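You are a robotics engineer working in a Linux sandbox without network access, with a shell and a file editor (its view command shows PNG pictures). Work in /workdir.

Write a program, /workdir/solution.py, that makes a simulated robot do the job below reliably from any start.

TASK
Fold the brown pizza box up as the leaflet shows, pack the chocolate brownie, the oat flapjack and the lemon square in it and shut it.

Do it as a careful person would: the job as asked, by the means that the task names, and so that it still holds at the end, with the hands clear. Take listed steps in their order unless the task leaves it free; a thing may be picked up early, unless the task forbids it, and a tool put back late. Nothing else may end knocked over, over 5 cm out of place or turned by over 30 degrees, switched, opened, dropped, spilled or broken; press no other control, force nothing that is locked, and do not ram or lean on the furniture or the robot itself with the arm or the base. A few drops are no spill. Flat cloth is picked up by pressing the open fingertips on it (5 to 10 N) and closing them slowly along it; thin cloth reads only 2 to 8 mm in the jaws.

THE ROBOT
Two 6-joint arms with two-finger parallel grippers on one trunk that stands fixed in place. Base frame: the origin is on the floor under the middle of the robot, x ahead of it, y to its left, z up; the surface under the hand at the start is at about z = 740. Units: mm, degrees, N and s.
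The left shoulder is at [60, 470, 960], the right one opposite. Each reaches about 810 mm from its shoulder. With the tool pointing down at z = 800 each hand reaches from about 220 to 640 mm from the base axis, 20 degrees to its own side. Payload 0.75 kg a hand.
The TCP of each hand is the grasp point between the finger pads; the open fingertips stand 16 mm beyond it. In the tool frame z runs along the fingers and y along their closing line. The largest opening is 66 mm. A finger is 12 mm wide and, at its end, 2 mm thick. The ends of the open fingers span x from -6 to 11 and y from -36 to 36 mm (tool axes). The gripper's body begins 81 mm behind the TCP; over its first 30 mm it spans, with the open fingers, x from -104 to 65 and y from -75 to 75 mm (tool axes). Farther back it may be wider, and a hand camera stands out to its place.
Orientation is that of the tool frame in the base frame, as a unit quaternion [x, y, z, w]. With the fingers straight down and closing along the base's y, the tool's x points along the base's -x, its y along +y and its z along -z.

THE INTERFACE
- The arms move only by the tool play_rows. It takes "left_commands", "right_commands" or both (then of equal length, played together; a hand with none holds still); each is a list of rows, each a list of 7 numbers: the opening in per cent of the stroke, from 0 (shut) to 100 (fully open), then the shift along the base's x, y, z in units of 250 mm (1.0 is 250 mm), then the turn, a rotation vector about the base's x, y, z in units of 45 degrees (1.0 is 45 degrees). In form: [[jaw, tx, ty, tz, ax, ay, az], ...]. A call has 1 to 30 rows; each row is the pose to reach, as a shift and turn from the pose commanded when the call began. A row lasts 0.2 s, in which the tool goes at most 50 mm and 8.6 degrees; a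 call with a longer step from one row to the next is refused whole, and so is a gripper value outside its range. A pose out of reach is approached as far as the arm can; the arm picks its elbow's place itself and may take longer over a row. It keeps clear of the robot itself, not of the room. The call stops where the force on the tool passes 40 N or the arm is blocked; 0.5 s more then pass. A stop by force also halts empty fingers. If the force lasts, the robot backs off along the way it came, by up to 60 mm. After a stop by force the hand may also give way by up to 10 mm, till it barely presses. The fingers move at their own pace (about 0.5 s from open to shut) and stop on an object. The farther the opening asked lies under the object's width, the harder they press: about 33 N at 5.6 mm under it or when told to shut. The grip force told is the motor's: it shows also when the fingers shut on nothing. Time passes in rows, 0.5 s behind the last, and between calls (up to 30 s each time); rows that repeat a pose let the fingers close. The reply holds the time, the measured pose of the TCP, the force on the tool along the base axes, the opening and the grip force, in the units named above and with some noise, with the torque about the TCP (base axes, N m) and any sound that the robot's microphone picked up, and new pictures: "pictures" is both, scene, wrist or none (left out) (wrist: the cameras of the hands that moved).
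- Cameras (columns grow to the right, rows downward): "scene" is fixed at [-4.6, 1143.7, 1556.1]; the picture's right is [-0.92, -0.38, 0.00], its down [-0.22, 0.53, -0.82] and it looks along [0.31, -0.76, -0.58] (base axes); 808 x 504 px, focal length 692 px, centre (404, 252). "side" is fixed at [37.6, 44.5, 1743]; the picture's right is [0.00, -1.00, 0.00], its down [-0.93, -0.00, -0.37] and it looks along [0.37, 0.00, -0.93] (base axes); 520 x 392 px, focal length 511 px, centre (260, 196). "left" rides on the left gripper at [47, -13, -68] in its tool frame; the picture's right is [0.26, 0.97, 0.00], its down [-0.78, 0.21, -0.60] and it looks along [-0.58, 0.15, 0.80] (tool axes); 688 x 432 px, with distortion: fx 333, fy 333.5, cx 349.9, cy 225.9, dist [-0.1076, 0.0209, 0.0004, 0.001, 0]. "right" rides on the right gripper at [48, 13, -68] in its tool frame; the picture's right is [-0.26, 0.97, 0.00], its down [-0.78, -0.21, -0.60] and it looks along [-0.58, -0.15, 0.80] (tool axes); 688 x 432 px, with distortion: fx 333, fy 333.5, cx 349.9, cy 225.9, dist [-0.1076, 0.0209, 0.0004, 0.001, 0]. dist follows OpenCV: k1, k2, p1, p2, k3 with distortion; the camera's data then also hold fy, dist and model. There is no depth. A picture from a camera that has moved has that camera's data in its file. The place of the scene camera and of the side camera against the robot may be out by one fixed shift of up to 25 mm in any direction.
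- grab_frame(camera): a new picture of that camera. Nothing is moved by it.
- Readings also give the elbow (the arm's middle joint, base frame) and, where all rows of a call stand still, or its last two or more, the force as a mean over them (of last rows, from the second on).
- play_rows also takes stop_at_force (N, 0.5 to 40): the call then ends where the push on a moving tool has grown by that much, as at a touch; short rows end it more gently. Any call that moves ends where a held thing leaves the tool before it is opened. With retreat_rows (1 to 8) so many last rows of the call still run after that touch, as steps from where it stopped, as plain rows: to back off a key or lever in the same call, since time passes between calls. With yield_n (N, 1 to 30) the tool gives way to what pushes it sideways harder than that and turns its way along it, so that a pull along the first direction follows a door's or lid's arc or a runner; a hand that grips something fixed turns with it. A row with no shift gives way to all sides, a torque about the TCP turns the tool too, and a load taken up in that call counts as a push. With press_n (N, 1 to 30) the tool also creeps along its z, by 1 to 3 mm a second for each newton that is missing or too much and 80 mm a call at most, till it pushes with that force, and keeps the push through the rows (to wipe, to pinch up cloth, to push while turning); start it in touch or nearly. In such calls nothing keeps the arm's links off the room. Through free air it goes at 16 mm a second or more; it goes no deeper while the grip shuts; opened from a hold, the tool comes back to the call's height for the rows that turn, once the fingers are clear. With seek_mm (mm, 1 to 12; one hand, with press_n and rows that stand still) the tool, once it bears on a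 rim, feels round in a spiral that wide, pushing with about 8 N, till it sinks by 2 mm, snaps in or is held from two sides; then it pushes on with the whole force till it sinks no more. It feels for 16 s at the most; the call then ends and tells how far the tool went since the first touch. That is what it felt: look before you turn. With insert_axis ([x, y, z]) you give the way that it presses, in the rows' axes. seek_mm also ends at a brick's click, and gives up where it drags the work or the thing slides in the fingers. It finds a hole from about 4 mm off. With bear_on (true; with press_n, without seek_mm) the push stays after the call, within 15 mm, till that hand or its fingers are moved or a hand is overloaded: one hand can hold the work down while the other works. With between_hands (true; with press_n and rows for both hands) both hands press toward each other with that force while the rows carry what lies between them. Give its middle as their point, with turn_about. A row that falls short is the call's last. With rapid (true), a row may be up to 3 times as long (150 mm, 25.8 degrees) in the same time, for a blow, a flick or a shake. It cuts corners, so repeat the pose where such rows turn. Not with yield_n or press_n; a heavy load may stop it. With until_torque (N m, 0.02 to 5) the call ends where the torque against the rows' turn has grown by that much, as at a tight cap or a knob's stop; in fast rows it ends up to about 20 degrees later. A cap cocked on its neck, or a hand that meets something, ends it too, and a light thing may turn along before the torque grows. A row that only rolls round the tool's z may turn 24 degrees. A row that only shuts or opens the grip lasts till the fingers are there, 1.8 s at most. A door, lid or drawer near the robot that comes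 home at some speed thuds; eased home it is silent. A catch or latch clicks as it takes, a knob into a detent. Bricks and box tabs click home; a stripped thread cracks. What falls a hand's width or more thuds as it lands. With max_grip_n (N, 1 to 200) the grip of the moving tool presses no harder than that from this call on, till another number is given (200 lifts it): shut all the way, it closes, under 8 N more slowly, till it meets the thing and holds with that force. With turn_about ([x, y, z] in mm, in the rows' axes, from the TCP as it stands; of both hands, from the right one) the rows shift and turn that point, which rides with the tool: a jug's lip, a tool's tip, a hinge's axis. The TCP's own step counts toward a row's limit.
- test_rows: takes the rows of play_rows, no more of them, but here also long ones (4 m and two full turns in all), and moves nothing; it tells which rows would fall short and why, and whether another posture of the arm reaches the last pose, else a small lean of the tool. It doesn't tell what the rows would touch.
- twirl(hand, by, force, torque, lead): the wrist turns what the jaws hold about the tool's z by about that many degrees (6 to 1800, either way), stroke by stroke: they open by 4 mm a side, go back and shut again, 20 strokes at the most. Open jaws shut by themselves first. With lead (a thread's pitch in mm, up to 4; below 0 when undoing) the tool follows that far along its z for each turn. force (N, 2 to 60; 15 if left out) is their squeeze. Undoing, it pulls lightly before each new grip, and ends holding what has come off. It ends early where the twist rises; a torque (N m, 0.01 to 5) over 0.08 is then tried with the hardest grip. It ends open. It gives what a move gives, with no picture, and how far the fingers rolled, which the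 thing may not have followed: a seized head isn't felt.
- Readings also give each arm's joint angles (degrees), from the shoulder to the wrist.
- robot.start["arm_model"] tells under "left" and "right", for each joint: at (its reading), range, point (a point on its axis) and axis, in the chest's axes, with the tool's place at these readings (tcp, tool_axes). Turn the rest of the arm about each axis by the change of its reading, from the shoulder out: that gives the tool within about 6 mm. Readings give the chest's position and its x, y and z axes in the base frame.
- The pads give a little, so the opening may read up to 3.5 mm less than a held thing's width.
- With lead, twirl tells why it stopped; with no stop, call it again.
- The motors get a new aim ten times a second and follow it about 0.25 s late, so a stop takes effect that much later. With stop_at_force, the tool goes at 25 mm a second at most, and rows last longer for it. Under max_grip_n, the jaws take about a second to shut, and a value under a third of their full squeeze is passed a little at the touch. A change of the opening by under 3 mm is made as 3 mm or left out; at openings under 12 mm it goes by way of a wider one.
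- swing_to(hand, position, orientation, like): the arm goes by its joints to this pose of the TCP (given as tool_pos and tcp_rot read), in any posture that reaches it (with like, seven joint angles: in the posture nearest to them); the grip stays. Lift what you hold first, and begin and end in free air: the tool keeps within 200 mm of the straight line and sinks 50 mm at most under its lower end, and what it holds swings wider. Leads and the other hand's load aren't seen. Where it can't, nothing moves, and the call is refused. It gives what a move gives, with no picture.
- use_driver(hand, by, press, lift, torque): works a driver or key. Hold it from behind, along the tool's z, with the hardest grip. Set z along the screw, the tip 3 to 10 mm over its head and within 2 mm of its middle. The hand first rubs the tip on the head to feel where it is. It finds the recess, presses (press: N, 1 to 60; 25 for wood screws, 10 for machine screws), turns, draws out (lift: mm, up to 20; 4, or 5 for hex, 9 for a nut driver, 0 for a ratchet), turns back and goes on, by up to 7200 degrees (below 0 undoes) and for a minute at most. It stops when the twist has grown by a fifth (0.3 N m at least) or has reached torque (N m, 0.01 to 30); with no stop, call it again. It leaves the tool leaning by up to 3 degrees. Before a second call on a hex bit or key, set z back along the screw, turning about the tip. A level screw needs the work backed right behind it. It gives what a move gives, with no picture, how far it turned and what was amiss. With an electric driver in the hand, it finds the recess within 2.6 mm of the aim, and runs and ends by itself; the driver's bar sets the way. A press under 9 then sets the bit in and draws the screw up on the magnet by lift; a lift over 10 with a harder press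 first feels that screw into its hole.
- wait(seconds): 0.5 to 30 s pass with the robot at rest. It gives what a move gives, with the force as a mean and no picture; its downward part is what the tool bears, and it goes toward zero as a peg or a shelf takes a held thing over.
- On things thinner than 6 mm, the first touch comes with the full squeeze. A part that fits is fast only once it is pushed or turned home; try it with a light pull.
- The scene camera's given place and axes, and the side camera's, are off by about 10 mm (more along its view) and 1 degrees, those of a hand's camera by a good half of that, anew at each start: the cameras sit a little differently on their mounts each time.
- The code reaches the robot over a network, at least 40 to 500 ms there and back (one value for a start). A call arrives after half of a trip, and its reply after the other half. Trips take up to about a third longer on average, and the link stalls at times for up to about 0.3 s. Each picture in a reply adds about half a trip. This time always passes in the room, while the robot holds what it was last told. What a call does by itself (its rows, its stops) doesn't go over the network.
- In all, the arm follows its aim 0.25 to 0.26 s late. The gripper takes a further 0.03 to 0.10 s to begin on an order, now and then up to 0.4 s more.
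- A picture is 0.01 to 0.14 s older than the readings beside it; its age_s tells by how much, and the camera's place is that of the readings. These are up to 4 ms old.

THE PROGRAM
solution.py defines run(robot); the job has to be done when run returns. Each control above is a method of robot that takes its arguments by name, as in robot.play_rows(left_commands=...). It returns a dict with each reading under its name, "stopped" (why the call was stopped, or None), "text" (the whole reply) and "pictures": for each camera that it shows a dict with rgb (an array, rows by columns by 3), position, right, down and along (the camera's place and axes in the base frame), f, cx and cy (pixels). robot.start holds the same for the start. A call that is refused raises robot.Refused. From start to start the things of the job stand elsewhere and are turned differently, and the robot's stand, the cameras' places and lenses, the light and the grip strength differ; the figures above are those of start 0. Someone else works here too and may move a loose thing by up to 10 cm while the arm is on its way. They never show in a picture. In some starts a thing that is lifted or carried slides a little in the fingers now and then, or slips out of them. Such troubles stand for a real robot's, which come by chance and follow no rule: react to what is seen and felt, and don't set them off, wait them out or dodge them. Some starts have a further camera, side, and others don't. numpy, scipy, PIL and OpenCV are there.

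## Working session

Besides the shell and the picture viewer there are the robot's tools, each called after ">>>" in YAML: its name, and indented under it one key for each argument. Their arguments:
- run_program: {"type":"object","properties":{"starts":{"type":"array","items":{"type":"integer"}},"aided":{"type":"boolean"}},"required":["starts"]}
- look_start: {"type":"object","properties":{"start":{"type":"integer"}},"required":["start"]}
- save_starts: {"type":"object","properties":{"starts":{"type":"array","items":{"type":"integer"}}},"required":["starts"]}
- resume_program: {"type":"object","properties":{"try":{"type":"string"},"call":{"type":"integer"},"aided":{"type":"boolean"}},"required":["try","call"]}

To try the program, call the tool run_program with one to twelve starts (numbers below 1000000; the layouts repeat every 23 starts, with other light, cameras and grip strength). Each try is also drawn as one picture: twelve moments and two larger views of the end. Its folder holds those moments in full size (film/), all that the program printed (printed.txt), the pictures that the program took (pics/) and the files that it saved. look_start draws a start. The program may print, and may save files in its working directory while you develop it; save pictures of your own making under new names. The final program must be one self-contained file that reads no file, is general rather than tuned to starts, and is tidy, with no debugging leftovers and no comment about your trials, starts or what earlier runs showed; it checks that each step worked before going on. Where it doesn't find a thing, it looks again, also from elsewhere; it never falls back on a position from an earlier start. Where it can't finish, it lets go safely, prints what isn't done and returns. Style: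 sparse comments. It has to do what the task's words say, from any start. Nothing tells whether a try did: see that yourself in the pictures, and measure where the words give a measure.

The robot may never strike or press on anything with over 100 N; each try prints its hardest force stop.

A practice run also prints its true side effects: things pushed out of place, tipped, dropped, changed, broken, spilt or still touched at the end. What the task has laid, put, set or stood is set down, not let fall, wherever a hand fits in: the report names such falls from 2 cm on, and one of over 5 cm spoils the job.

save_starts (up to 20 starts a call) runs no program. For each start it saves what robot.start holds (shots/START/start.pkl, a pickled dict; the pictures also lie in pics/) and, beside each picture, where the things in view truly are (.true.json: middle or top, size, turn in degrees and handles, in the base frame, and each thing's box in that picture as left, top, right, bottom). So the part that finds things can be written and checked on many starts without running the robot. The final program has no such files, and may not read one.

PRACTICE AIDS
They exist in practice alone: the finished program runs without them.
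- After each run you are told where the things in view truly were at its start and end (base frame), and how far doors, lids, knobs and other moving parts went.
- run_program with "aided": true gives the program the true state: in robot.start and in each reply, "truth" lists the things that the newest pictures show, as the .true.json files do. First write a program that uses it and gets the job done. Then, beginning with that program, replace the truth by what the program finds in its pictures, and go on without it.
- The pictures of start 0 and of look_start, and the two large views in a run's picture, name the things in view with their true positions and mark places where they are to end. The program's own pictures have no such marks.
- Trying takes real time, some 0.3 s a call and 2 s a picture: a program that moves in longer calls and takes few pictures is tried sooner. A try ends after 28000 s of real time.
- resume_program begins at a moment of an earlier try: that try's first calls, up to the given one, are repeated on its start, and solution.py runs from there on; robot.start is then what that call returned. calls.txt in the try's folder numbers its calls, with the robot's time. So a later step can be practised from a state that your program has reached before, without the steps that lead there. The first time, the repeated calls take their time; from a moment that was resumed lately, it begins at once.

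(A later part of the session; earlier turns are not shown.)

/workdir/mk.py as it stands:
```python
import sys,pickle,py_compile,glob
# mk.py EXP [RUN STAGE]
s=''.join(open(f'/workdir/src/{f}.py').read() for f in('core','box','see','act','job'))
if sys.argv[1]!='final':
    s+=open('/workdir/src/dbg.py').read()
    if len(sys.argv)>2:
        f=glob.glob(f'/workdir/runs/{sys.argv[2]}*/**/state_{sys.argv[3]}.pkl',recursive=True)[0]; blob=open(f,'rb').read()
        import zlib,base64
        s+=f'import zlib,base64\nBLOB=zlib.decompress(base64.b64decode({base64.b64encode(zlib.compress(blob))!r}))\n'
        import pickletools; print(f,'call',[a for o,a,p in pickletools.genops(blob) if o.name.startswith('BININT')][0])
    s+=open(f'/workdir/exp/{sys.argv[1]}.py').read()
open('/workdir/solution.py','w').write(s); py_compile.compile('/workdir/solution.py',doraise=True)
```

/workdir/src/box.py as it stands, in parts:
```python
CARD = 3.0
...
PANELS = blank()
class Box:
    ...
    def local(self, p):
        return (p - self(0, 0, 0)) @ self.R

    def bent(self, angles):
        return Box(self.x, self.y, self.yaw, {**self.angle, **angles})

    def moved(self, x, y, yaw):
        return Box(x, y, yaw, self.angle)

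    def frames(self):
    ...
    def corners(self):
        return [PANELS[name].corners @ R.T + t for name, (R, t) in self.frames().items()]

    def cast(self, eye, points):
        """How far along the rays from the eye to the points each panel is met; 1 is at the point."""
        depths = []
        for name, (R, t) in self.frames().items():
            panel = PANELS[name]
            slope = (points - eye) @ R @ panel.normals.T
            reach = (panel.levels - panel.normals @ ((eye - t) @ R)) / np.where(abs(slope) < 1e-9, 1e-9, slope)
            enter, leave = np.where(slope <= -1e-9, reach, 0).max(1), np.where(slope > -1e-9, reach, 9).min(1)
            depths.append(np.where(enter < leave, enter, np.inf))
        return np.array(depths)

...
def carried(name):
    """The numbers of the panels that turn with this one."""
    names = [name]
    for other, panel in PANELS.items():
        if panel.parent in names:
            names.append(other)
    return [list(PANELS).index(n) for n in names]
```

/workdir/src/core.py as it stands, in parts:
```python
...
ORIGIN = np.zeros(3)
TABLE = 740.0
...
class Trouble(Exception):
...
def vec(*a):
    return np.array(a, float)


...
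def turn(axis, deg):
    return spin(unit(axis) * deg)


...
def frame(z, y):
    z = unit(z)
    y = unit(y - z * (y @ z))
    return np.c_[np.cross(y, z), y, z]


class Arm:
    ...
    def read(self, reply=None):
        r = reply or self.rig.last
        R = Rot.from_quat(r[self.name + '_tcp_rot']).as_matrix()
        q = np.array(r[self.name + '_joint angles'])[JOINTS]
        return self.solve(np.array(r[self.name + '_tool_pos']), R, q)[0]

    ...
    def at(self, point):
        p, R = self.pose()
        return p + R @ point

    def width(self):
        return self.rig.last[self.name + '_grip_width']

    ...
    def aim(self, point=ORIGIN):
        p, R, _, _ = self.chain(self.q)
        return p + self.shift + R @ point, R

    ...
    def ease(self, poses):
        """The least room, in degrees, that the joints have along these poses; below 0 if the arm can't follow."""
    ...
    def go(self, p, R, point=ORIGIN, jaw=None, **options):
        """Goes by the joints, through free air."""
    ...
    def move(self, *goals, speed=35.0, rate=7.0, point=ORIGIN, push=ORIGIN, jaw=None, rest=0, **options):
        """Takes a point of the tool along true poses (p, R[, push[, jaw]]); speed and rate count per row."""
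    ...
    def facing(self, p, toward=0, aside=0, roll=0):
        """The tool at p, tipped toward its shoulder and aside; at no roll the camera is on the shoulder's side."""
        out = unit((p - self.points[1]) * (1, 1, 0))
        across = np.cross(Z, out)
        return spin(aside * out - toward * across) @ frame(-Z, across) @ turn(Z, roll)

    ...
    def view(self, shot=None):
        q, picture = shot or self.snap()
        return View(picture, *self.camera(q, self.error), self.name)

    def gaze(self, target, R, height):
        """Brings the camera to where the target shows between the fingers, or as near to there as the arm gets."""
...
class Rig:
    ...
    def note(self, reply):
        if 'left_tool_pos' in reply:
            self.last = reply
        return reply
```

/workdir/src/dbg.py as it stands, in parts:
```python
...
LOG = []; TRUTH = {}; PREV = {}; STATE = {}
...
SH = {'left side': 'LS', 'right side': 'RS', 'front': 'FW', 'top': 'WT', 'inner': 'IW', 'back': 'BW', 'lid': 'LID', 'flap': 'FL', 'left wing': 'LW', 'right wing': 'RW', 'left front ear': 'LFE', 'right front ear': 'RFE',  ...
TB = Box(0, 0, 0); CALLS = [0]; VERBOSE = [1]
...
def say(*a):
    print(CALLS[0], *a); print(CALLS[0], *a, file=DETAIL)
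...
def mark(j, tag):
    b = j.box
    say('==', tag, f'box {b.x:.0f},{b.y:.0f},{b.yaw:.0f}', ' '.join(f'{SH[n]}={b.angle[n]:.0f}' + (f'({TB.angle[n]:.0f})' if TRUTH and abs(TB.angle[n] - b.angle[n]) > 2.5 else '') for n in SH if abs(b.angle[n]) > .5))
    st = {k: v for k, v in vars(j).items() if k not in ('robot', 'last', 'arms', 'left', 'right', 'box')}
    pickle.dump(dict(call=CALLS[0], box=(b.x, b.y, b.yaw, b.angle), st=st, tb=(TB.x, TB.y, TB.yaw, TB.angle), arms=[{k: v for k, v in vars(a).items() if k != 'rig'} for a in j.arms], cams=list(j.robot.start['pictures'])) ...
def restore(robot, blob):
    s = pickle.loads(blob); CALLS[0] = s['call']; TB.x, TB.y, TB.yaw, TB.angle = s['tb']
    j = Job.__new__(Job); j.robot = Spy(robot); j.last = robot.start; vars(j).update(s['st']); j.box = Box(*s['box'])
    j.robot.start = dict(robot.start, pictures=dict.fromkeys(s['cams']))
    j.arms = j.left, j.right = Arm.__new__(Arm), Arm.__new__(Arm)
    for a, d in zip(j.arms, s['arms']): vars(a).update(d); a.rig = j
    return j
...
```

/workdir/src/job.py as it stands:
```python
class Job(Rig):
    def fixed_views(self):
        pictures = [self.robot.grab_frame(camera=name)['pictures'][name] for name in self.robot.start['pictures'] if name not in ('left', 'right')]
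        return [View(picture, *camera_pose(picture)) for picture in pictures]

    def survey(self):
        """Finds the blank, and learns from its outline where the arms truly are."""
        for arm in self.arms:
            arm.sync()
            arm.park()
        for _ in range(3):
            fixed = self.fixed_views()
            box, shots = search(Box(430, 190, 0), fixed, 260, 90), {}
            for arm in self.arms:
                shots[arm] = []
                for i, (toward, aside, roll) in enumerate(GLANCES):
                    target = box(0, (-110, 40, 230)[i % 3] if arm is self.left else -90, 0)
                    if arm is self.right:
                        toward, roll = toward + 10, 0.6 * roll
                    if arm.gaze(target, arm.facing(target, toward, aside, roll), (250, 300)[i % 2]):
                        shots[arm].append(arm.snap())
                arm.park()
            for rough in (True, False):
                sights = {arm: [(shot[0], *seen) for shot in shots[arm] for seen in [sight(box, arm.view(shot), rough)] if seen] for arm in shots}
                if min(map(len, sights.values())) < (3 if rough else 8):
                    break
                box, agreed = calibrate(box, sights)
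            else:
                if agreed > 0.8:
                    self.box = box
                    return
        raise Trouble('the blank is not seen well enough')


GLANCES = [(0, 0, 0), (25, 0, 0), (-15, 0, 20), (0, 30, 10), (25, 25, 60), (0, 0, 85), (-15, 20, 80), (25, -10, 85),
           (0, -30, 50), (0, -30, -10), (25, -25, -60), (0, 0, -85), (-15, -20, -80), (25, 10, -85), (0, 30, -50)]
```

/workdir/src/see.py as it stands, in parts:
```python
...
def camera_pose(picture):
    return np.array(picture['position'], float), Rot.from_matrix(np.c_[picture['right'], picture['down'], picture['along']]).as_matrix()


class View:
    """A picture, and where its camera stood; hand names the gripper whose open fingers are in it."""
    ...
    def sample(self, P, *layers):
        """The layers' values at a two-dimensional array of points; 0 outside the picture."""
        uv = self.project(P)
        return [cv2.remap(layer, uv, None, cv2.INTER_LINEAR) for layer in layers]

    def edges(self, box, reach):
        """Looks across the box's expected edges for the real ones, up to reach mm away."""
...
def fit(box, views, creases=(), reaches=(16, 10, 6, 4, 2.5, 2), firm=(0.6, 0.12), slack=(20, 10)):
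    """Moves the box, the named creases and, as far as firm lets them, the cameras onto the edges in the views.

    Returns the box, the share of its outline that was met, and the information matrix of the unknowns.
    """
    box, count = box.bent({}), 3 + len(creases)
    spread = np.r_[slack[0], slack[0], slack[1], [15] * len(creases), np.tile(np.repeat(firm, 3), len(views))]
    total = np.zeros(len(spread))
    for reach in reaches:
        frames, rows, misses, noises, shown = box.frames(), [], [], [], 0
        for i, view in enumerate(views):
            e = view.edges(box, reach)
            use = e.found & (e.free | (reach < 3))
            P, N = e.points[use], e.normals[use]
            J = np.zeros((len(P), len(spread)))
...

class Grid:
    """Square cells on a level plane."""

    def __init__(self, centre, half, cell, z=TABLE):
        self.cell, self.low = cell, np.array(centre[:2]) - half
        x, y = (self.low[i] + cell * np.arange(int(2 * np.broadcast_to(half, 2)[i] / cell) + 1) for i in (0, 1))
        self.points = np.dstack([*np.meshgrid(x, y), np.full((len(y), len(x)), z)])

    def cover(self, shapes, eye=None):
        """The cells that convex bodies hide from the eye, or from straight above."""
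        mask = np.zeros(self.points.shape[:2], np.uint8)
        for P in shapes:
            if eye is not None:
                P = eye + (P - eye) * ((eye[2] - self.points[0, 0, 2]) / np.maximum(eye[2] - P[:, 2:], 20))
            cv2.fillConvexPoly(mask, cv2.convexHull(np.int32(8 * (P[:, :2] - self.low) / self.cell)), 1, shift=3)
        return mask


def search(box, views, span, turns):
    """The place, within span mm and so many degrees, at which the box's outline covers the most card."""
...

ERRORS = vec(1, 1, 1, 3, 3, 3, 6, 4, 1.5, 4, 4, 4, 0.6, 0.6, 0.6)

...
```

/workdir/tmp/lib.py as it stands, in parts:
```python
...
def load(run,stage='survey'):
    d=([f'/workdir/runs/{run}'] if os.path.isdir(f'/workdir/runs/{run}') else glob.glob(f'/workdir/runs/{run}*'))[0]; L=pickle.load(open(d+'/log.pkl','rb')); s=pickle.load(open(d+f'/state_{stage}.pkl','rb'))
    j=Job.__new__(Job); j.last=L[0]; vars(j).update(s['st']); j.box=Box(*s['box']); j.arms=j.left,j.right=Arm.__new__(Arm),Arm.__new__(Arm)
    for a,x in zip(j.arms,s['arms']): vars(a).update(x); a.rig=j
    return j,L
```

View /workdir/tmp/m.png

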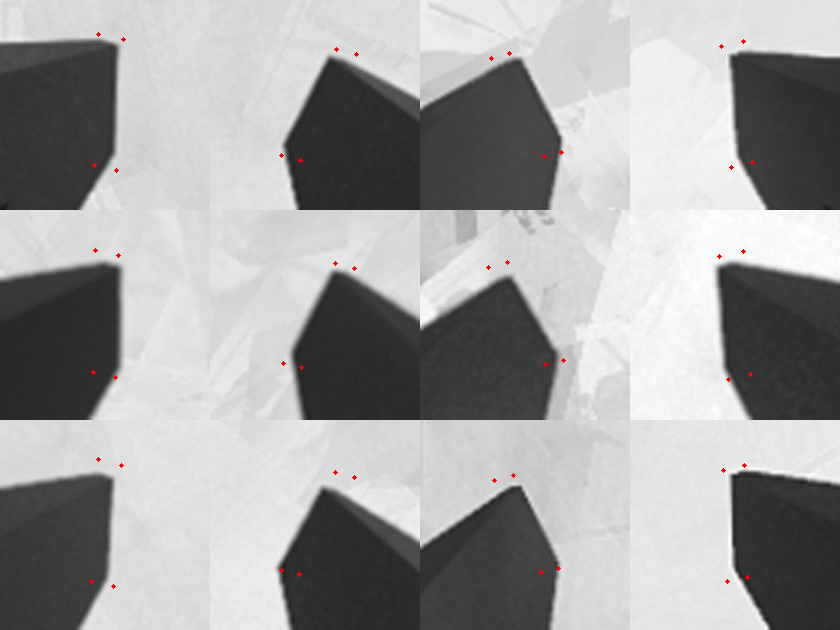

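```bash
cd /workdir; cat > tmp/t5.py <<'E'
exec(open('/workdir/tmp/lib.py').read())
ims=[]
for run in('069_start1','069_start7','069_start13'):
    j,L=load(run)
    views=[]
    for r in L[1:]:
        for n,p in r.get('pictures',{}).items():
            if n in('left','right'):
                a=getattr(j,n); views.append(a.view((a.read(r),p)))
            else: views.append(View(p,*camera_pose(p)))
    g=Grid((450,200),(400,650),4)
    S=[v.sample(g.points,v.rgb,v.clear,v.tint) for v in views]
    rgb=np.array([s[0] for s in S]); c=np.array([s[1] for s in S])>.99; t=np.array([s[2] for s in S])
    rgb[~c]=np.nan
    im=np.nan_to_num(np.nanmedian(rgb,0)).astype(np.uint8)[::-1,::-1].transpose(1,0,2)[...,::-1]
    ref=[np.median(ti[ci&(ti<0.02)]) for ti,ci in zip(t,c)]; print(np.round(ref,2))
    tab=(c&(abs(t-np.array(ref)[:,None,None])<.06)).sum(0)/np.maximum(c.sum(0),1)
    ims.append(np.hstack([im,cv2.cvtColor(np.uint8(255*tab)[::-1,::-1].T.copy(),cv2.COLOR_GRAY2BGR)]))
cv2.imwrite('/workdir/tmp/m.png',cv2.resize(np.vstack(ims),None,fx=1.6,fy=1.6))
E
python3 tmp/t5.py 2>&1 | grep -v Warn
```

```text
  im=np.nan_to_num(np.nanmedian(rgb,0)).astype(np.uint8)[::-1,::-1].transpose(1,0,2)[...,::-1]
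[-0.16 -0.11 -0.19 -0.16 -0.11 -0.18 -0.18 -0.16 -0.16 -0.17 -0.15 -0.18 -0.17 -0.11 -0.15 -0.13 -0.11 -0.07 -0.08 -0.09 -0.06 -0.04 -0.11 -0.09 -0.09 -0.11 -0.09 -0.05]
[-0.21 -0.2  -0.17 -0.15 -0.16 -0.16 -0.17 -0.16 -0.15 -0.16 -0.14 -0.15 -0.16 -0.12 -0.14 -0.14 -0.12 -0.1  -0.11 -0.12 -0.08 -0.06 -0.12 -0.12 -0.12 -0.13 -0.12 -0.07]
[-0.08 -0.14 -0.07 -0.06 -0.04 -0.06 -0.06 -0.04 -0.05 -0.06 -0.05 -0.07 -0.05 -0.04 -0.03 -0.05 -0.04 -0.13 -0.13 -0.13 -0.11 -0.12 -0.15 -0.14 -0.14 -0.15 -0.13 -0.12]
```

View /workdir/tmp/m.png

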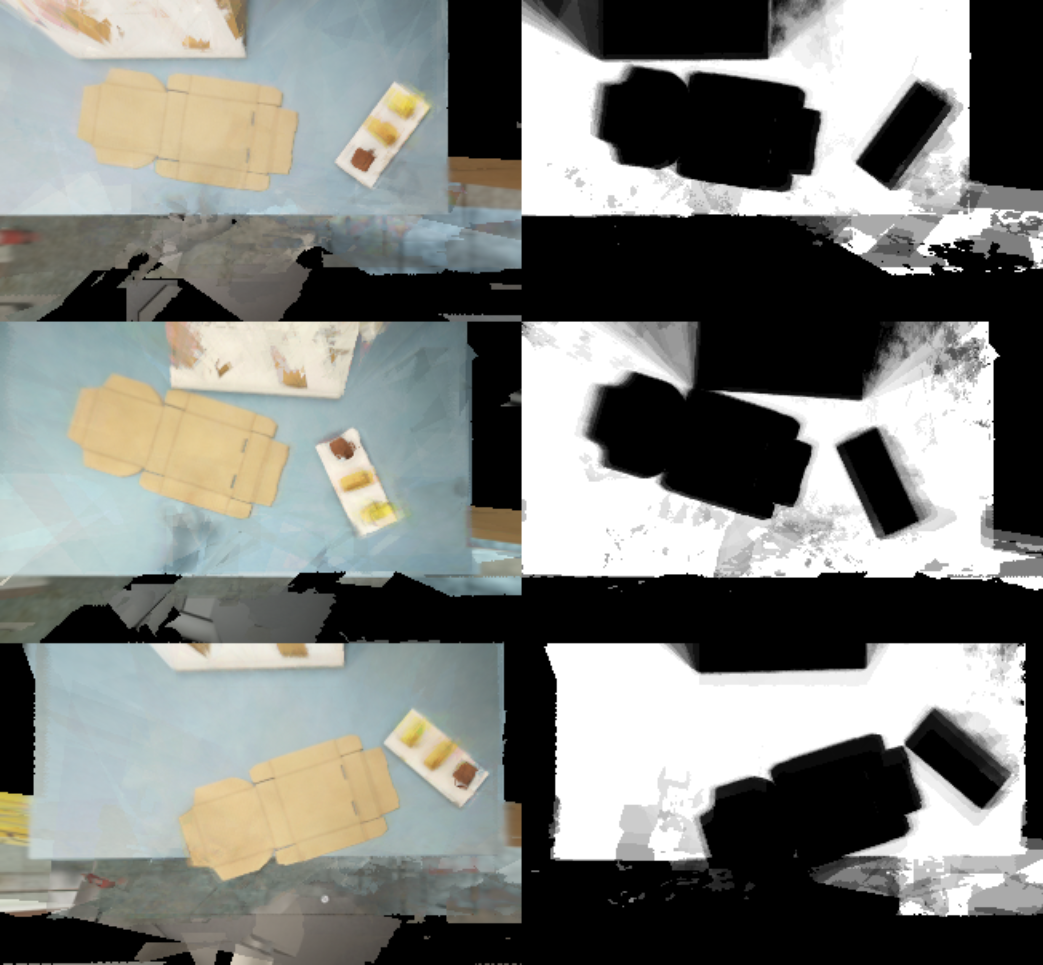

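```bash
cd /workdir; python3 - <<'E'
import json,glob
edge=[206,324,270,273,343,308,298,218,209,279,193,266,209,308,257,254,234,266,321,308,199,260,154]
for s in range(23):
    T={}
    for f in glob.glob(f'shots/{s}/pics/*.true.json'):
        d=json.load(open(f)); d=d if isinstance(d,list) else d.get('things',d)
        for x in d: T[x['name']]=x
    if s==0: print({k:{a:b for a,b in v.items() if a not in('box','name')} for k,v in T.items() if 'leaf' in k or 'board' in k}, list(T))
    print(s,edge[s],[(k[:7],[round(c) for c in v.get('centre',v.get('top'))[:2]],round(v.get('yaw',0))) for k,v in T.items() if 'leaf' in k or 'board' in k])
E
```

```text
{'white serving board': {'centre': [403.0, -193.0, 744.0], 'size': [110.0, 250.0, 8.0], 'yaw': -32.0, 'tilt': 0, 'foot_top_z': [740.0, 748.0]}} ['brown pizza box', 'chocolate brownie', 'brown pizza box inside', 'oat flapjack', 'lemon square', 'brown pizza box front wall', 'brown pizza box right front ear', 'brown pizza box wall top', 'brown pizza box right side', 'brown pizza box inner wall', 'brown pizza box left front ear', 'brown pizza box left side', 'brown pizza box back wall', 'brown pizza box right back ear', 'white serving board', 'brown pizza box left back ear']
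0 206 [('white s', [403, -193], -32)]
1 324 [('white s', [507, -101], -127)]
2 270 [('white s', [507, -143], -130)]
3 273 [('white s', [454, -188], -24)]
4 343 []
5 308 [('white s', [547, -172], 25)]
6 298 []
7 218 [('white s', [446, -35], 115)]
8 209 [('white s', [491, -131], -159)]
9 279 []
10 193 [('white s', [364, -227], -30)]
11 266 [('white s', [522, -129], 61)]
12 209 [('white s', [412, -228], -154)]
13 308 [('white s', [549, -242], -41)]
14 257 [('white s', [427, -201], 70)]
15 254 [('white s', [413, -284], -136)]
16 234 []
17 266 [('white s', [476, -241], -58)]
18 321 [('white s', [533, -245], -55)]
19 308 [('white s', [534, -276], 156)]
20 199 [('white s', [456, -197], 83)]
21 260 [('white s', [471, -146], -158)]
22 154 [('white s', [385, -123], 40)]
```

View /workdir/shots/4/pics/000_scene.png

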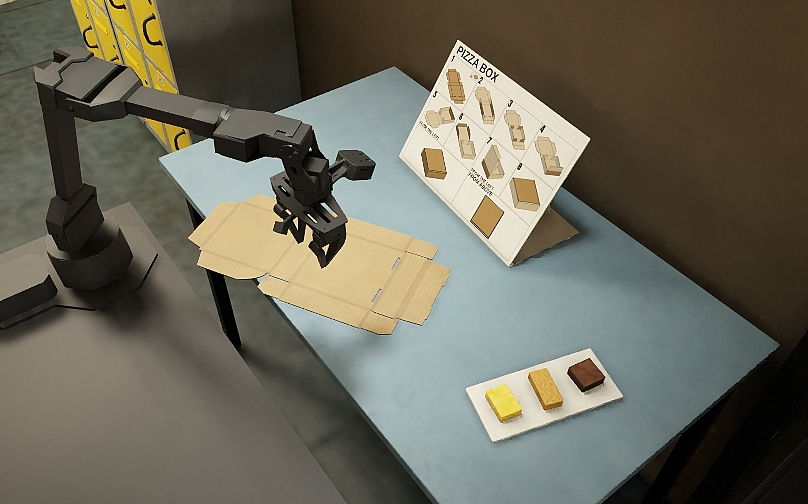

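```bash
cd /workdir; python3 - <<'E'
import re
s=open('src/see.py').read()
s=s.replace("spread = np.r_[slack[0], slack[0], slack[1], [15] * len(creases),","spread = np.r_[slack[0], slack[0], slack[1], [creases[name] for name in creases],")
s=s.replace('''"""Moves the box, the named creases and, as far as firm lets them, the cameras onto the edges in the views.

    Returns''','''"""Moves the box, the named creases and, as far as firm lets them, the cameras onto the edges in the views.

    Each crease comes with the doubt about its angle. Returns''').replace("the box, the share of its outline that was met, and the information matrix of the unknowns.","the box, the share of its outline that was met,\n    and the information matrix of the unknowns.")
s=s.replace('''class Grid:''','''def scan(box, views, name, low, high):
    """The box with this crease at the angle that brings out the most edges."""
    def score(box):
        return sum(np.sum(e.shown * np.where(e.free, 1, 0.6) * (1.5 * e.found - 0.5)) for e in (view.edges(box, 1.5) for view in views))

    return max((box.bent({name: angle}) for angle in np.arange(low, high + 1, 3.0)), key=score)


class Grid:''')
s=s.replace('''ERRORS = vec(''','''class Table:
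    """Where the table's near edge runs, and how far each place on it is from the other things."""

    def __init__(self, box, views):
        self.grid = grid = Grid((450, 200), (400, 650), 4)
        card, around = (cv2.dilate(grid.cover(box.corners()), np.ones((n, n))) > 0 for n in (5, 25))
        bare, seen = np.zeros((2, *card.shape))
        for view in views:
            tint, clear = view.sample(grid.points, view.tint, view.clear)
            ring = around & ~card & (clear > 0.99)
            if ring.sum() > 300:
                bare += (clear > 0.99) & (abs(tint - np.median(tint[ring])) < 0.08)
                seen += clear > 0.99
        first = cv2.morphologyEx(np.uint8((bare > 0.5 * seen) | card), cv2.MORPH_OPEN, np.ones((9, 9))).argmax(1)
        near = (abs(grid.points[:, 0, 1] - 300) < 350) & ~card[np.arange(len(first)), first]
        self.edge = np.median(grid.points[0, first[near], 0])
        free = (bare > 0.25 * seen) | card | (grid.points[..., 0] < self.edge + 16)
        free = cv2.morphologyEx(np.uint8(free), cv2.MORPH_CLOSE, np.ones((5, 5)))
        self.gap = grid.cell * (cv2.distanceTransform(free, cv2.DIST_L2, 5) - cv2.distanceTransform(1 - free, cv2.DIST_L2, 5))

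    def room(self, box, points):
        """The least gap between points of the box and other things."""
        cells = np.int32(((points @ box.R.T + box(0, 0, 0))[:, :2] - self.grid.low) / self.grid.cell + 0.5)
        i, j = np.clip(cells, 0, np.array(self.gap.shape[::-1]) - 1).T
        return self.gap[j, i].min()


ERRORS = vec(''')
open('src/see.py','w').write(s)
s=open('src/box.py').read()
s=s.replace('''    def cast(self''','''    def footprint(self):
        """Points of the edges that are near the table, in the box's own axes."""
        points = np.concatenate([self.local(PANELS[name].rim[::3] @ R.T + t) for name, (R, t) in self.frames().items()])
        return points[points[:, 2] < 35]

    def cast(self''')
open('src/box.py','w').write(s)
E
cat > src/act.py <<'E'


TIP = vec(3.5, 0, 16)


def tip(jaw, side, back=0.0):
    return vec(3.5, side * (jaw / 2 + back), 16)


def cos(a):
    return np.cos(np.radians(a))


def sin(a):
    return np.sin(np.radians(a))


def either(arm, Q, *points):
    """Of the two ways round, the one that leaves the joints more room with the fingertips at these points."""
    return max((Q, Q @ turn(Z, 180)), key=lambda R: arm.ease([(p - R @ TIP, R) for p in points]))


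def hold(arm, p, R, press=18, jaw=0):
    arm.go(p + 70 * Z - 20 * R[:, 2], R, point=TIP, jaw=jaw)
    arm.move((p + 10 * Z, None), point=TIP, speed=20)
    arm.move((p, None), (p, None, -press * Z), point=TIP, speed=5)


def unhold(arm, height=110):
    p = arm.at(TIP)
    arm.move((p, None), (p + 15 * Z, None), point=TIP, speed=5)
    arm.move((p + height * Z, None), point=TIP)


class Crease:
    """A hand at work on a panel whose parent lies flat: the inner fingertip stands on the parent, the outer one moves the panel."""

    def __init__(self, arm, box, name):
        self.arm, self.box, self.name, self.panel = arm, box, name, PANELS[name]
        self.length = max((PANELS[list(PANELS)[i]].corners - self.panel.hinge).dot(self.panel.out).max() for i in carried(name)[:2])
        ranked = []
        for self.along in (10, 30, -10) if 'wing' in name else (0, 20, -20):
            for self.lean in (0, -8, 8, -15, 15):
                for self.side in (1, -1):
                    room = arm.ease([(self.spot(8) - self.tilt(a) @ tip(30, self.side), self.tilt(a)) for a in np.linspace(-3, 44, 5)])
                    ranked.append((min(room, 20) - abs(self.lean) / 2 - 50 * (room < 0), room, self.along, self.lean, self.side))
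        _, self.room, self.along, self.lean, self.side = max(ranked)

    @property
    def inward(self):
        return -self.box.R @ self.panel.out

    def spot(self, d):
        out = self.panel.out
        return self.box(*(self.panel.hinge + self.along * abs(np.cross(out, Z)) - out * (d + 2) + CARD / 2 * Z))

    def tilt(self, a):
        return turn(np.cross(Z, self.inward), a) @ turn(self.inward, self.lean) @ frame(-Z, self.side * self.inward)

    def heel(self, jaw):
        """The inner fingertip's lowest corner."""
        return tip(jaw, self.side, 2) - 5.6 * np.sign(round(self.tilt(0)[2, 0], 2)) * X

    def foot(self):
        return vec(*self.arm.at(self.heel(self.arm.width()))[:2], TABLE + CARD)

    def hover(self):
        self.arm.go(self.spot(12) + 115 * Z, self.tilt(0), point=self.heel(66), jaw=66)

    def land(self, d, press):
        """Sets the inner fingertip on the card, d from the crease, and the outer one on the table; returns the tilt."""
        arm, heel, p, a = self.arm, self.heel(66), self.spot(d), -CARD / 1.15
        arm.move((p + 10 * Z, self.tilt(a)), point=heel, speed=18, jaw=66)
        arm.move((p, None), (p, None, -press * Z), point=heel, speed=5)
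        for _ in range(2):
            gap = arm.at(heel)[2] - arm.at(heel * (1, -1, 1))[2] - CARD
            if abs(gap) < 0.25:
                break
            a += np.clip(gap, -3, 3) / 1.2
            arm.move((p, self.tilt(a)), point=heel, push=-press * Z)
        return a

    def rock(self, p, path, **options):
        """With the inner fingertip staying on p, goes through (tilt, jaw, press)."""
        return self.arm.move(*[(p - self.tilt(a) @ self.heel(w), self.tilt(a), -f * Z, w) for a, w, f in path], **options)

    def roll(self, tilts, press, **options):
        """Rocks over the inner fingertip while the jaws keep their grip."""
        p, w = self.foot(), self.arm.width()
        self.arm.move(*[(p - self.tilt(a) @ self.heel(w - 5 * (a / 40) ** 2), self.tilt(a)) for a in tilts], push=-press * Z, **options)

    def stroke(self, grip, rate, press=19):
        """Pinches the panel's edge and takes it up some way; True once the jaws have shut it upright."""
        arm, angle = self.arm, self.box.angle[self.name]
        a = self.land(min(18, 60.5 - self.length * cos(min(30, angle))), press)
        arm.move((arm.aim()[0] + 4 * self.inward, None), push=-press * Z, jaw=0, max_grip_n=8 if angle < 4 else 10.5, rest=2)
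        if angle < 4:
            a += 1.2
            self.roll([a], press)
        arm.grip(0, rows=1, max_grip_n=grip)
        if arm.width() < 30 and angle > 10:
            return True
        a = 40 * (arm.width() > 30) and self.roll(np.arange(a + rate, 40, rate), press) or 38 * (arm.width() > 30)
        w, p = arm.width(), self.foot()
        self.rock(p, [(a * (1 - t), w + (66 - w) * t, press * min(0.5, 1 - t)) for t in (0.2, 0.4, 0.6, 0.8, 1)], jaw=w)
        arm.move((p + 10 * Z, None), (p + 115 * Z, None), point=self.heel(66), speed=20)
        return False

    def bend(self, tilt):
        """Clamps the upright panel and lays it over."""
        arm, p = self.arm, self.foot()
        arm.move((p, self.tilt(0)), point=self.heel(3), push=-7 * Z, max_grip_n=200, rest=1)
        arm.move((p, self.tilt(tilt)), point=self.heel(3), rate=4, push=-7 * Z)
        arm.move((p, self.tilt(0)), point=self.heel(3), rate=5, push=-4 * Z)
        arm.move((p - 12 * self.inward + 6 * Z, None, ORIGIN, 50), point=TIP, speed=12)
        self.leave()

    def sweep(self, jaw, dwell, press=18, d=42):
        """With the inner fingertip standing d from the crease, the outer one takes the raised panel over toward it."""
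        arm, p = self.arm, self.spot(d)
        arm.move((self.spot(12) + 45 * Z, self.tilt(4)), (self.spot(12) + 10 * Z, None), point=self.heel(66), speed=18, jaw=66, max_grip_n=200)
        arm.move((p + 10 * Z, None), point=self.heel(66), speed=15)
        arm.move((p, None), (p, None, -press * Z), point=self.heel(66), speed=5)
        path = [(t, min(66, d * cos(t) + self.length * cos(a - t) + 2), press) for a in (68, 76, 84, 92) for t in [a - 55]]
        path += [(38, w, press) for w in np.linspace(path[-1][1], 22, 12)]
        path += [(38 - 10 * t, 22 + (jaw - 22) * t, press) for t in (0.25, 0.5, 0.75, 1) if jaw < 22]
        self.rock(p, path, rest=1)
        arm.rig.wait(dwell)
        self.rock(p, [(38, w, f) for w, f in zip(np.linspace(22, 66, 8), np.linspace(press, 4, 8))] + [(10, 66, 0)])
        self.leave()

    def leave(self):
        self.arm.move((self.arm.aim()[0] + 108 * Z, self.tilt(0)), speed=20)
E
python3 - <<'E'
s=open('/workdir/src/act.py').read()
s=s.replace('''        a = 40 * (arm.width() > 30) and self.roll(np.arange(a + rate, 40, rate), press) or 38 * (arm.width() > 30)
''','''        if arm.width() > 30:
            self.roll(np.arange(a + rate, 40, rate), press)
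            a = 38
''')
open('/workdir/src/act.py','w').write(s)
s=open('/workdir/src/core.py').read()
s+='''
    def wait(self, seconds):
        self.note(self.robot.wait(seconds=seconds))
'''
open('/workdir/src/core.py','w').write(s)
s=open('/workdir/src/job.py').read()
s=s.replace('''                    self.box = box
''','''                    self.box, self.table = box, Table(box, [arm.view(shot) for arm in shots for shot in shots[arm]])
''')
s=s.replace('''

GLANCES''','''
    def update(self, views, scans):
        """Brings the box up to date from these views, if they show it; scans gives ranges for creases that may have moved much."""
        loose = {name: 4 for name, angle in self.box.angle.items() if angle}
        box, met, _ = fit(self.box, views, {**loose, **dict.fromkeys(scans, 30)})
        if scans:
            box = box.bent({name: self.box.angle[name] for name in {**loose, **scans}})
            for name, span in scans.items():
                box = scan(box, views, name, *span)
            box, met, _ = fit(box, views, {**loose, **dict.fromkeys(scans, 4)}, reaches=(4, 2.5, 2))
        if met > 0.7:
            self.box = box
        return met > 0.7

    def peek(self, arm, scans={}):
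        """Looks at the box from where the hand is, and from farther off if that doesn't do."""
        if not self.update([arm.view()], scans):
            p, R = arm.aim()
            self.look(arm, scans)
            arm.go(p, R)

    def look(self, arm, scans={}):
        for attempt in range(4):
            views = []
            for toward, roll in ((5, 20 - 30 * attempt), (15, 70 - 50 * attempt)):
                target = self.box(0, 30, 0)
                if arm.gaze(target, arm.facing(target, toward, 0, roll), 290):
                    views.append(arm.view())
            if views and self.update(views, scans):
                return
            self.box = search(self.box, views + self.fixed_views(), 120, 30)
            if views and self.update(views, scans):
                return
        raise Trouble('the box is not found')

    def station(self, wish, margin, suits):
        """The place nearest to the wish that is clear of other things, margin behind the table's edge, and suits the next step."""
        points, wish = self.box.footprint(), vec(*wish)
        places = [vec(x, y, yaw) for x in self.table.edge + margin + np.arange(0, 200, 10) for y in range(60, 400, 10) for yaw in (0, -10, 10, -20)]
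        for place in sorted(places, key=lambda place: np.linalg.norm((place - wish) * (1, 1, 4))):
            box = self.box.moved(*place)
            if self.table.room(box, points) > 15 and suits(box):
                return box
        raise Trouble('there is no room for the box')

    def route(self, goal):
        """Places through which the box gets to the goal clear of other things."""
        points = self.box.footprint()
        a, b = (vec(box.x, box.y, box.yaw) for box in (self.box, goal))

        def cost(via):
            way = np.r_[np.linspace(a, via, 9)[1:], np.linspace(via, b, 9)[1:]]
            return sum(max(0, 8 - self.table.room(goal.moved(*p), points)) for p in way) + 0.02 * np.abs(via - (a + b) / 2).sum()

        via = min((a + (b - a) * (0.5, 0.5, t) + (x, y, 0) for t in (0.5, 0, 1) for x in range(-60, 61, 20) for y in range(-60, 61, 20)), key=cost)
        return [goal.moved(*via), goal]

    def bring(self, goal, near=8):
        """Drags the flat blank with the fingertips, or the box by its near side wall."""
        arm = self.left
        for _ in range(5):
            box = self.box
            if np.hypot(box.x - goal.x, box.y - goal.y) < near and abs(box.yaw - goal.yaw) < near / 2:
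                return
            way, flat = [box] + self.route(goal), box.angle['left side'] < 45
            spots = [(x, y, CARD) for y in (60, 20, 100) for x in (0, 40, -40)] if flat else [(-84, 0, 14), (-84, 20, 14), (-84, -20, 14)]
            spot = next((p for p in spots if min(b(*p)[0] for b in way) > self.table.edge + 50 * flat), spots[0])
            Q = box.R.T @ either(arm, box.R @ frame(-Z, Y if flat else X), *[b(*spot) for b in way])
            if flat:
                hold(arm, box(*spot), box.R @ Q, 14, jaw=66)
            else:
                arm.go(box(*spot) + box.R @ vec(-10, 0, 76), box.R @ Q, point=TIP, jaw=44)
                arm.move((box(*spot) - 10 * box.R @ X, None), point=TIP, speed=15)
                arm.move((box(*spot), None, ORIGIN, 0), point=TIP, speed=3, max_grip_n=20, rest=2)
            arm.move(*[(b(*spot), b.R @ Q) for b in way[1:]], point=TIP, speed=12, rate=2.5, push=-14 * flat * Z, rest=1)
            if not flat:
                arm.move((goal(*spot) - 9 * goal.R @ X, None, ORIGIN, 40), point=TIP, speed=3)
            unhold(arm)
            self.box = box.moved(goal.x, goal.y, goal.yaw)
            self.look(arm)
        raise Trouble('the box cannot be moved')

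    def fold(self, name, enough, tilt, jaw=None):
        """Raises a panel and creases it till it stays at enough degrees."""
        crease, tries = Crease(self.left, self.box, name), 0
        crease.hover()
        self.peek(self.left)
        for attempt in range(18):
            crease.box, angle = self.box, self.box.angle[name]
            if angle >= enough:
                return
            if angle > 40 and jaw:
                crease.sweep(jaw, 30)
                span = 50, 110
            else:
                grip, rate = CATCHES[tries % len(CATCHES)] if angle < 4 else (10.5 if angle < 18 else 16, 3.5)
                tries += angle < 4
                span = 0, 45
                if crease.stroke(grip, rate):
                    crease.bend(tilt)
                    span = 24, 90
            self.box = self.box.bent({name: np.mean(span)})
            self.peek(self.left, {name: span})
        raise Trouble(f'the {name} does not come up')

    def sides(self):
        names = 'left side', 'right side'
        self.bring(self.station((405, 235, 0), 155, lambda box: all(Crease(self.left, box, name).room > 4 for name in names)))
        for name in names:
            self.fold(name, 76, 44, 22)


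CATCHES = [(10.5, 2), (17, 4), (14, 6), (20, 6)]
GLANCES''')
open('/workdir/src/job.py','w').write(s)
s=open('/workdir/src/dbg.py').read()
s+='''_update = Job.update
def update(j, views, scans):
    before = j.box; ok = _update(j, views, scans); b = j.box
    met = fit(b, views, reaches=(2,))[1] if ok else 0
    LOG.append(dict(update=dict(before=(before.x, before.y, before.yaw, before.angle), scans=scans, n=CALLS[0], views=[(v.p, v.R) for v in views], truth=(TB.x, TB.y, TB.yaw, dict(TB.angle)))))
    (say if VERBOSE[0] else detail)(f'see {met:.2f} {b.x:.0f},{b.y:.0f},{b.yaw:.0f}', ' '.join(f'{SH[n]}={b.angle[n]:.0f}' + (f'({TB.angle[n]:.0f})' if TRUTH else '') for n in SH if n in scans or TRUTH and abs(TB.angle[n] - b.angle[n]) > 4))
    return ok
Job.update = update
'''
s=s.replace("st = {k: v for k, v in vars(j).items() if k not in ('robot', 'last', 'arms', 'left', 'right', 'box')}","st = {k: v for k, v in vars(j).items() if k not in ('robot', 'last', 'arms', 'left', 'right', 'box', 'table')}; st['table'] = (j.table.edge, np.int16(j.table.gap))")
s=s.replace("    j.robot.start = dict(","    j.table = Table.__new__(Table); j.table.grid = Grid((450, 200), (400, 650), 4); j.table.edge, j.table.gap = s['st']['table']\n    j.robot.start = dict(")
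open('/workdir/src/dbg.py','w').write(s)
E
cat > tmp/t6.py <<'E'
exec(open('/workdir/tmp/lib.py').read())
for run in('069_start1','069_start7','069_start13'):
    j,L=load(run)
    views=[getattr(j,n).view((getattr(j,n).read(r),p)) for r in L[1:] for n,p in r.get('pictures',{}).items() if n in('left','right')]
    j.table=Table(j.box,views); t=time.time()
    names = 'left side', 'right side'
    g=j.station((405, 235, 0), 155, lambda box: all(Crease(j.left, box, name).room > 4 for name in names))
    print(j.table.edge,g.x,g.y,g.yaw,time.time()-t,[(c.room,c.along,c.lean,c.length) for c in[Crease(j.left,g,n) for n in names]],[(b.x,b.y,b.yaw) for b in j.route(g)][0],time.time()-t)
print([Crease(j.left,g,n).length for n in('top','flap','left wing')])
E
python3 tmp/t6.py
```

```text
314.0 469.0 230.0 0.0 0.4285907745361328 [(np.float64(12.735933224821558), 20, 0, np.float64(48.0)), (np.float64(11.564974150516178), 20, 0, np.float64(48.0))] (np.float64(494.5612850282114), np.float64(268.69326322735947), np.float64(-4.245216628037302)) 1.004774808883667
218.0 393.0 240.0 0.0 0.4445056915283203 [(np.float64(22.934542537621603), 20, 0, np.float64(48.0)), (np.float64(23.127603118613948), 0, 0, np.float64(48.0))] (np.float64(456.9177814891721), np.float64(286.7156824655341), np.float64(-8.686844652613754)) 0.9910218715667725
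310.0 465.0 230.0 0.0 0.4485902786254883 [(np.float64(12.516217688168204), 20, 0, np.float64(48.0)), (np.float64(11.249278131740809), 20, 0, np.float64(48.0))] (np.float64(461.31612922471567), np.float64(143.84006285249018), np.float64(8.746797406967781)) 1.051734209060669
[np.float64(53.80000000000001), np.float64(39.0), np.float64(39.2)]
```

```bash
cd /workdir; cat > exp/b.py <<'E'
@guard
def run(j):
    j.survey(); mark(j,'survey'); say('edge',j.table.edge); j.sides(); mark(j,'sides')
E
python3 mk.py b
```

```text
(no output)
```

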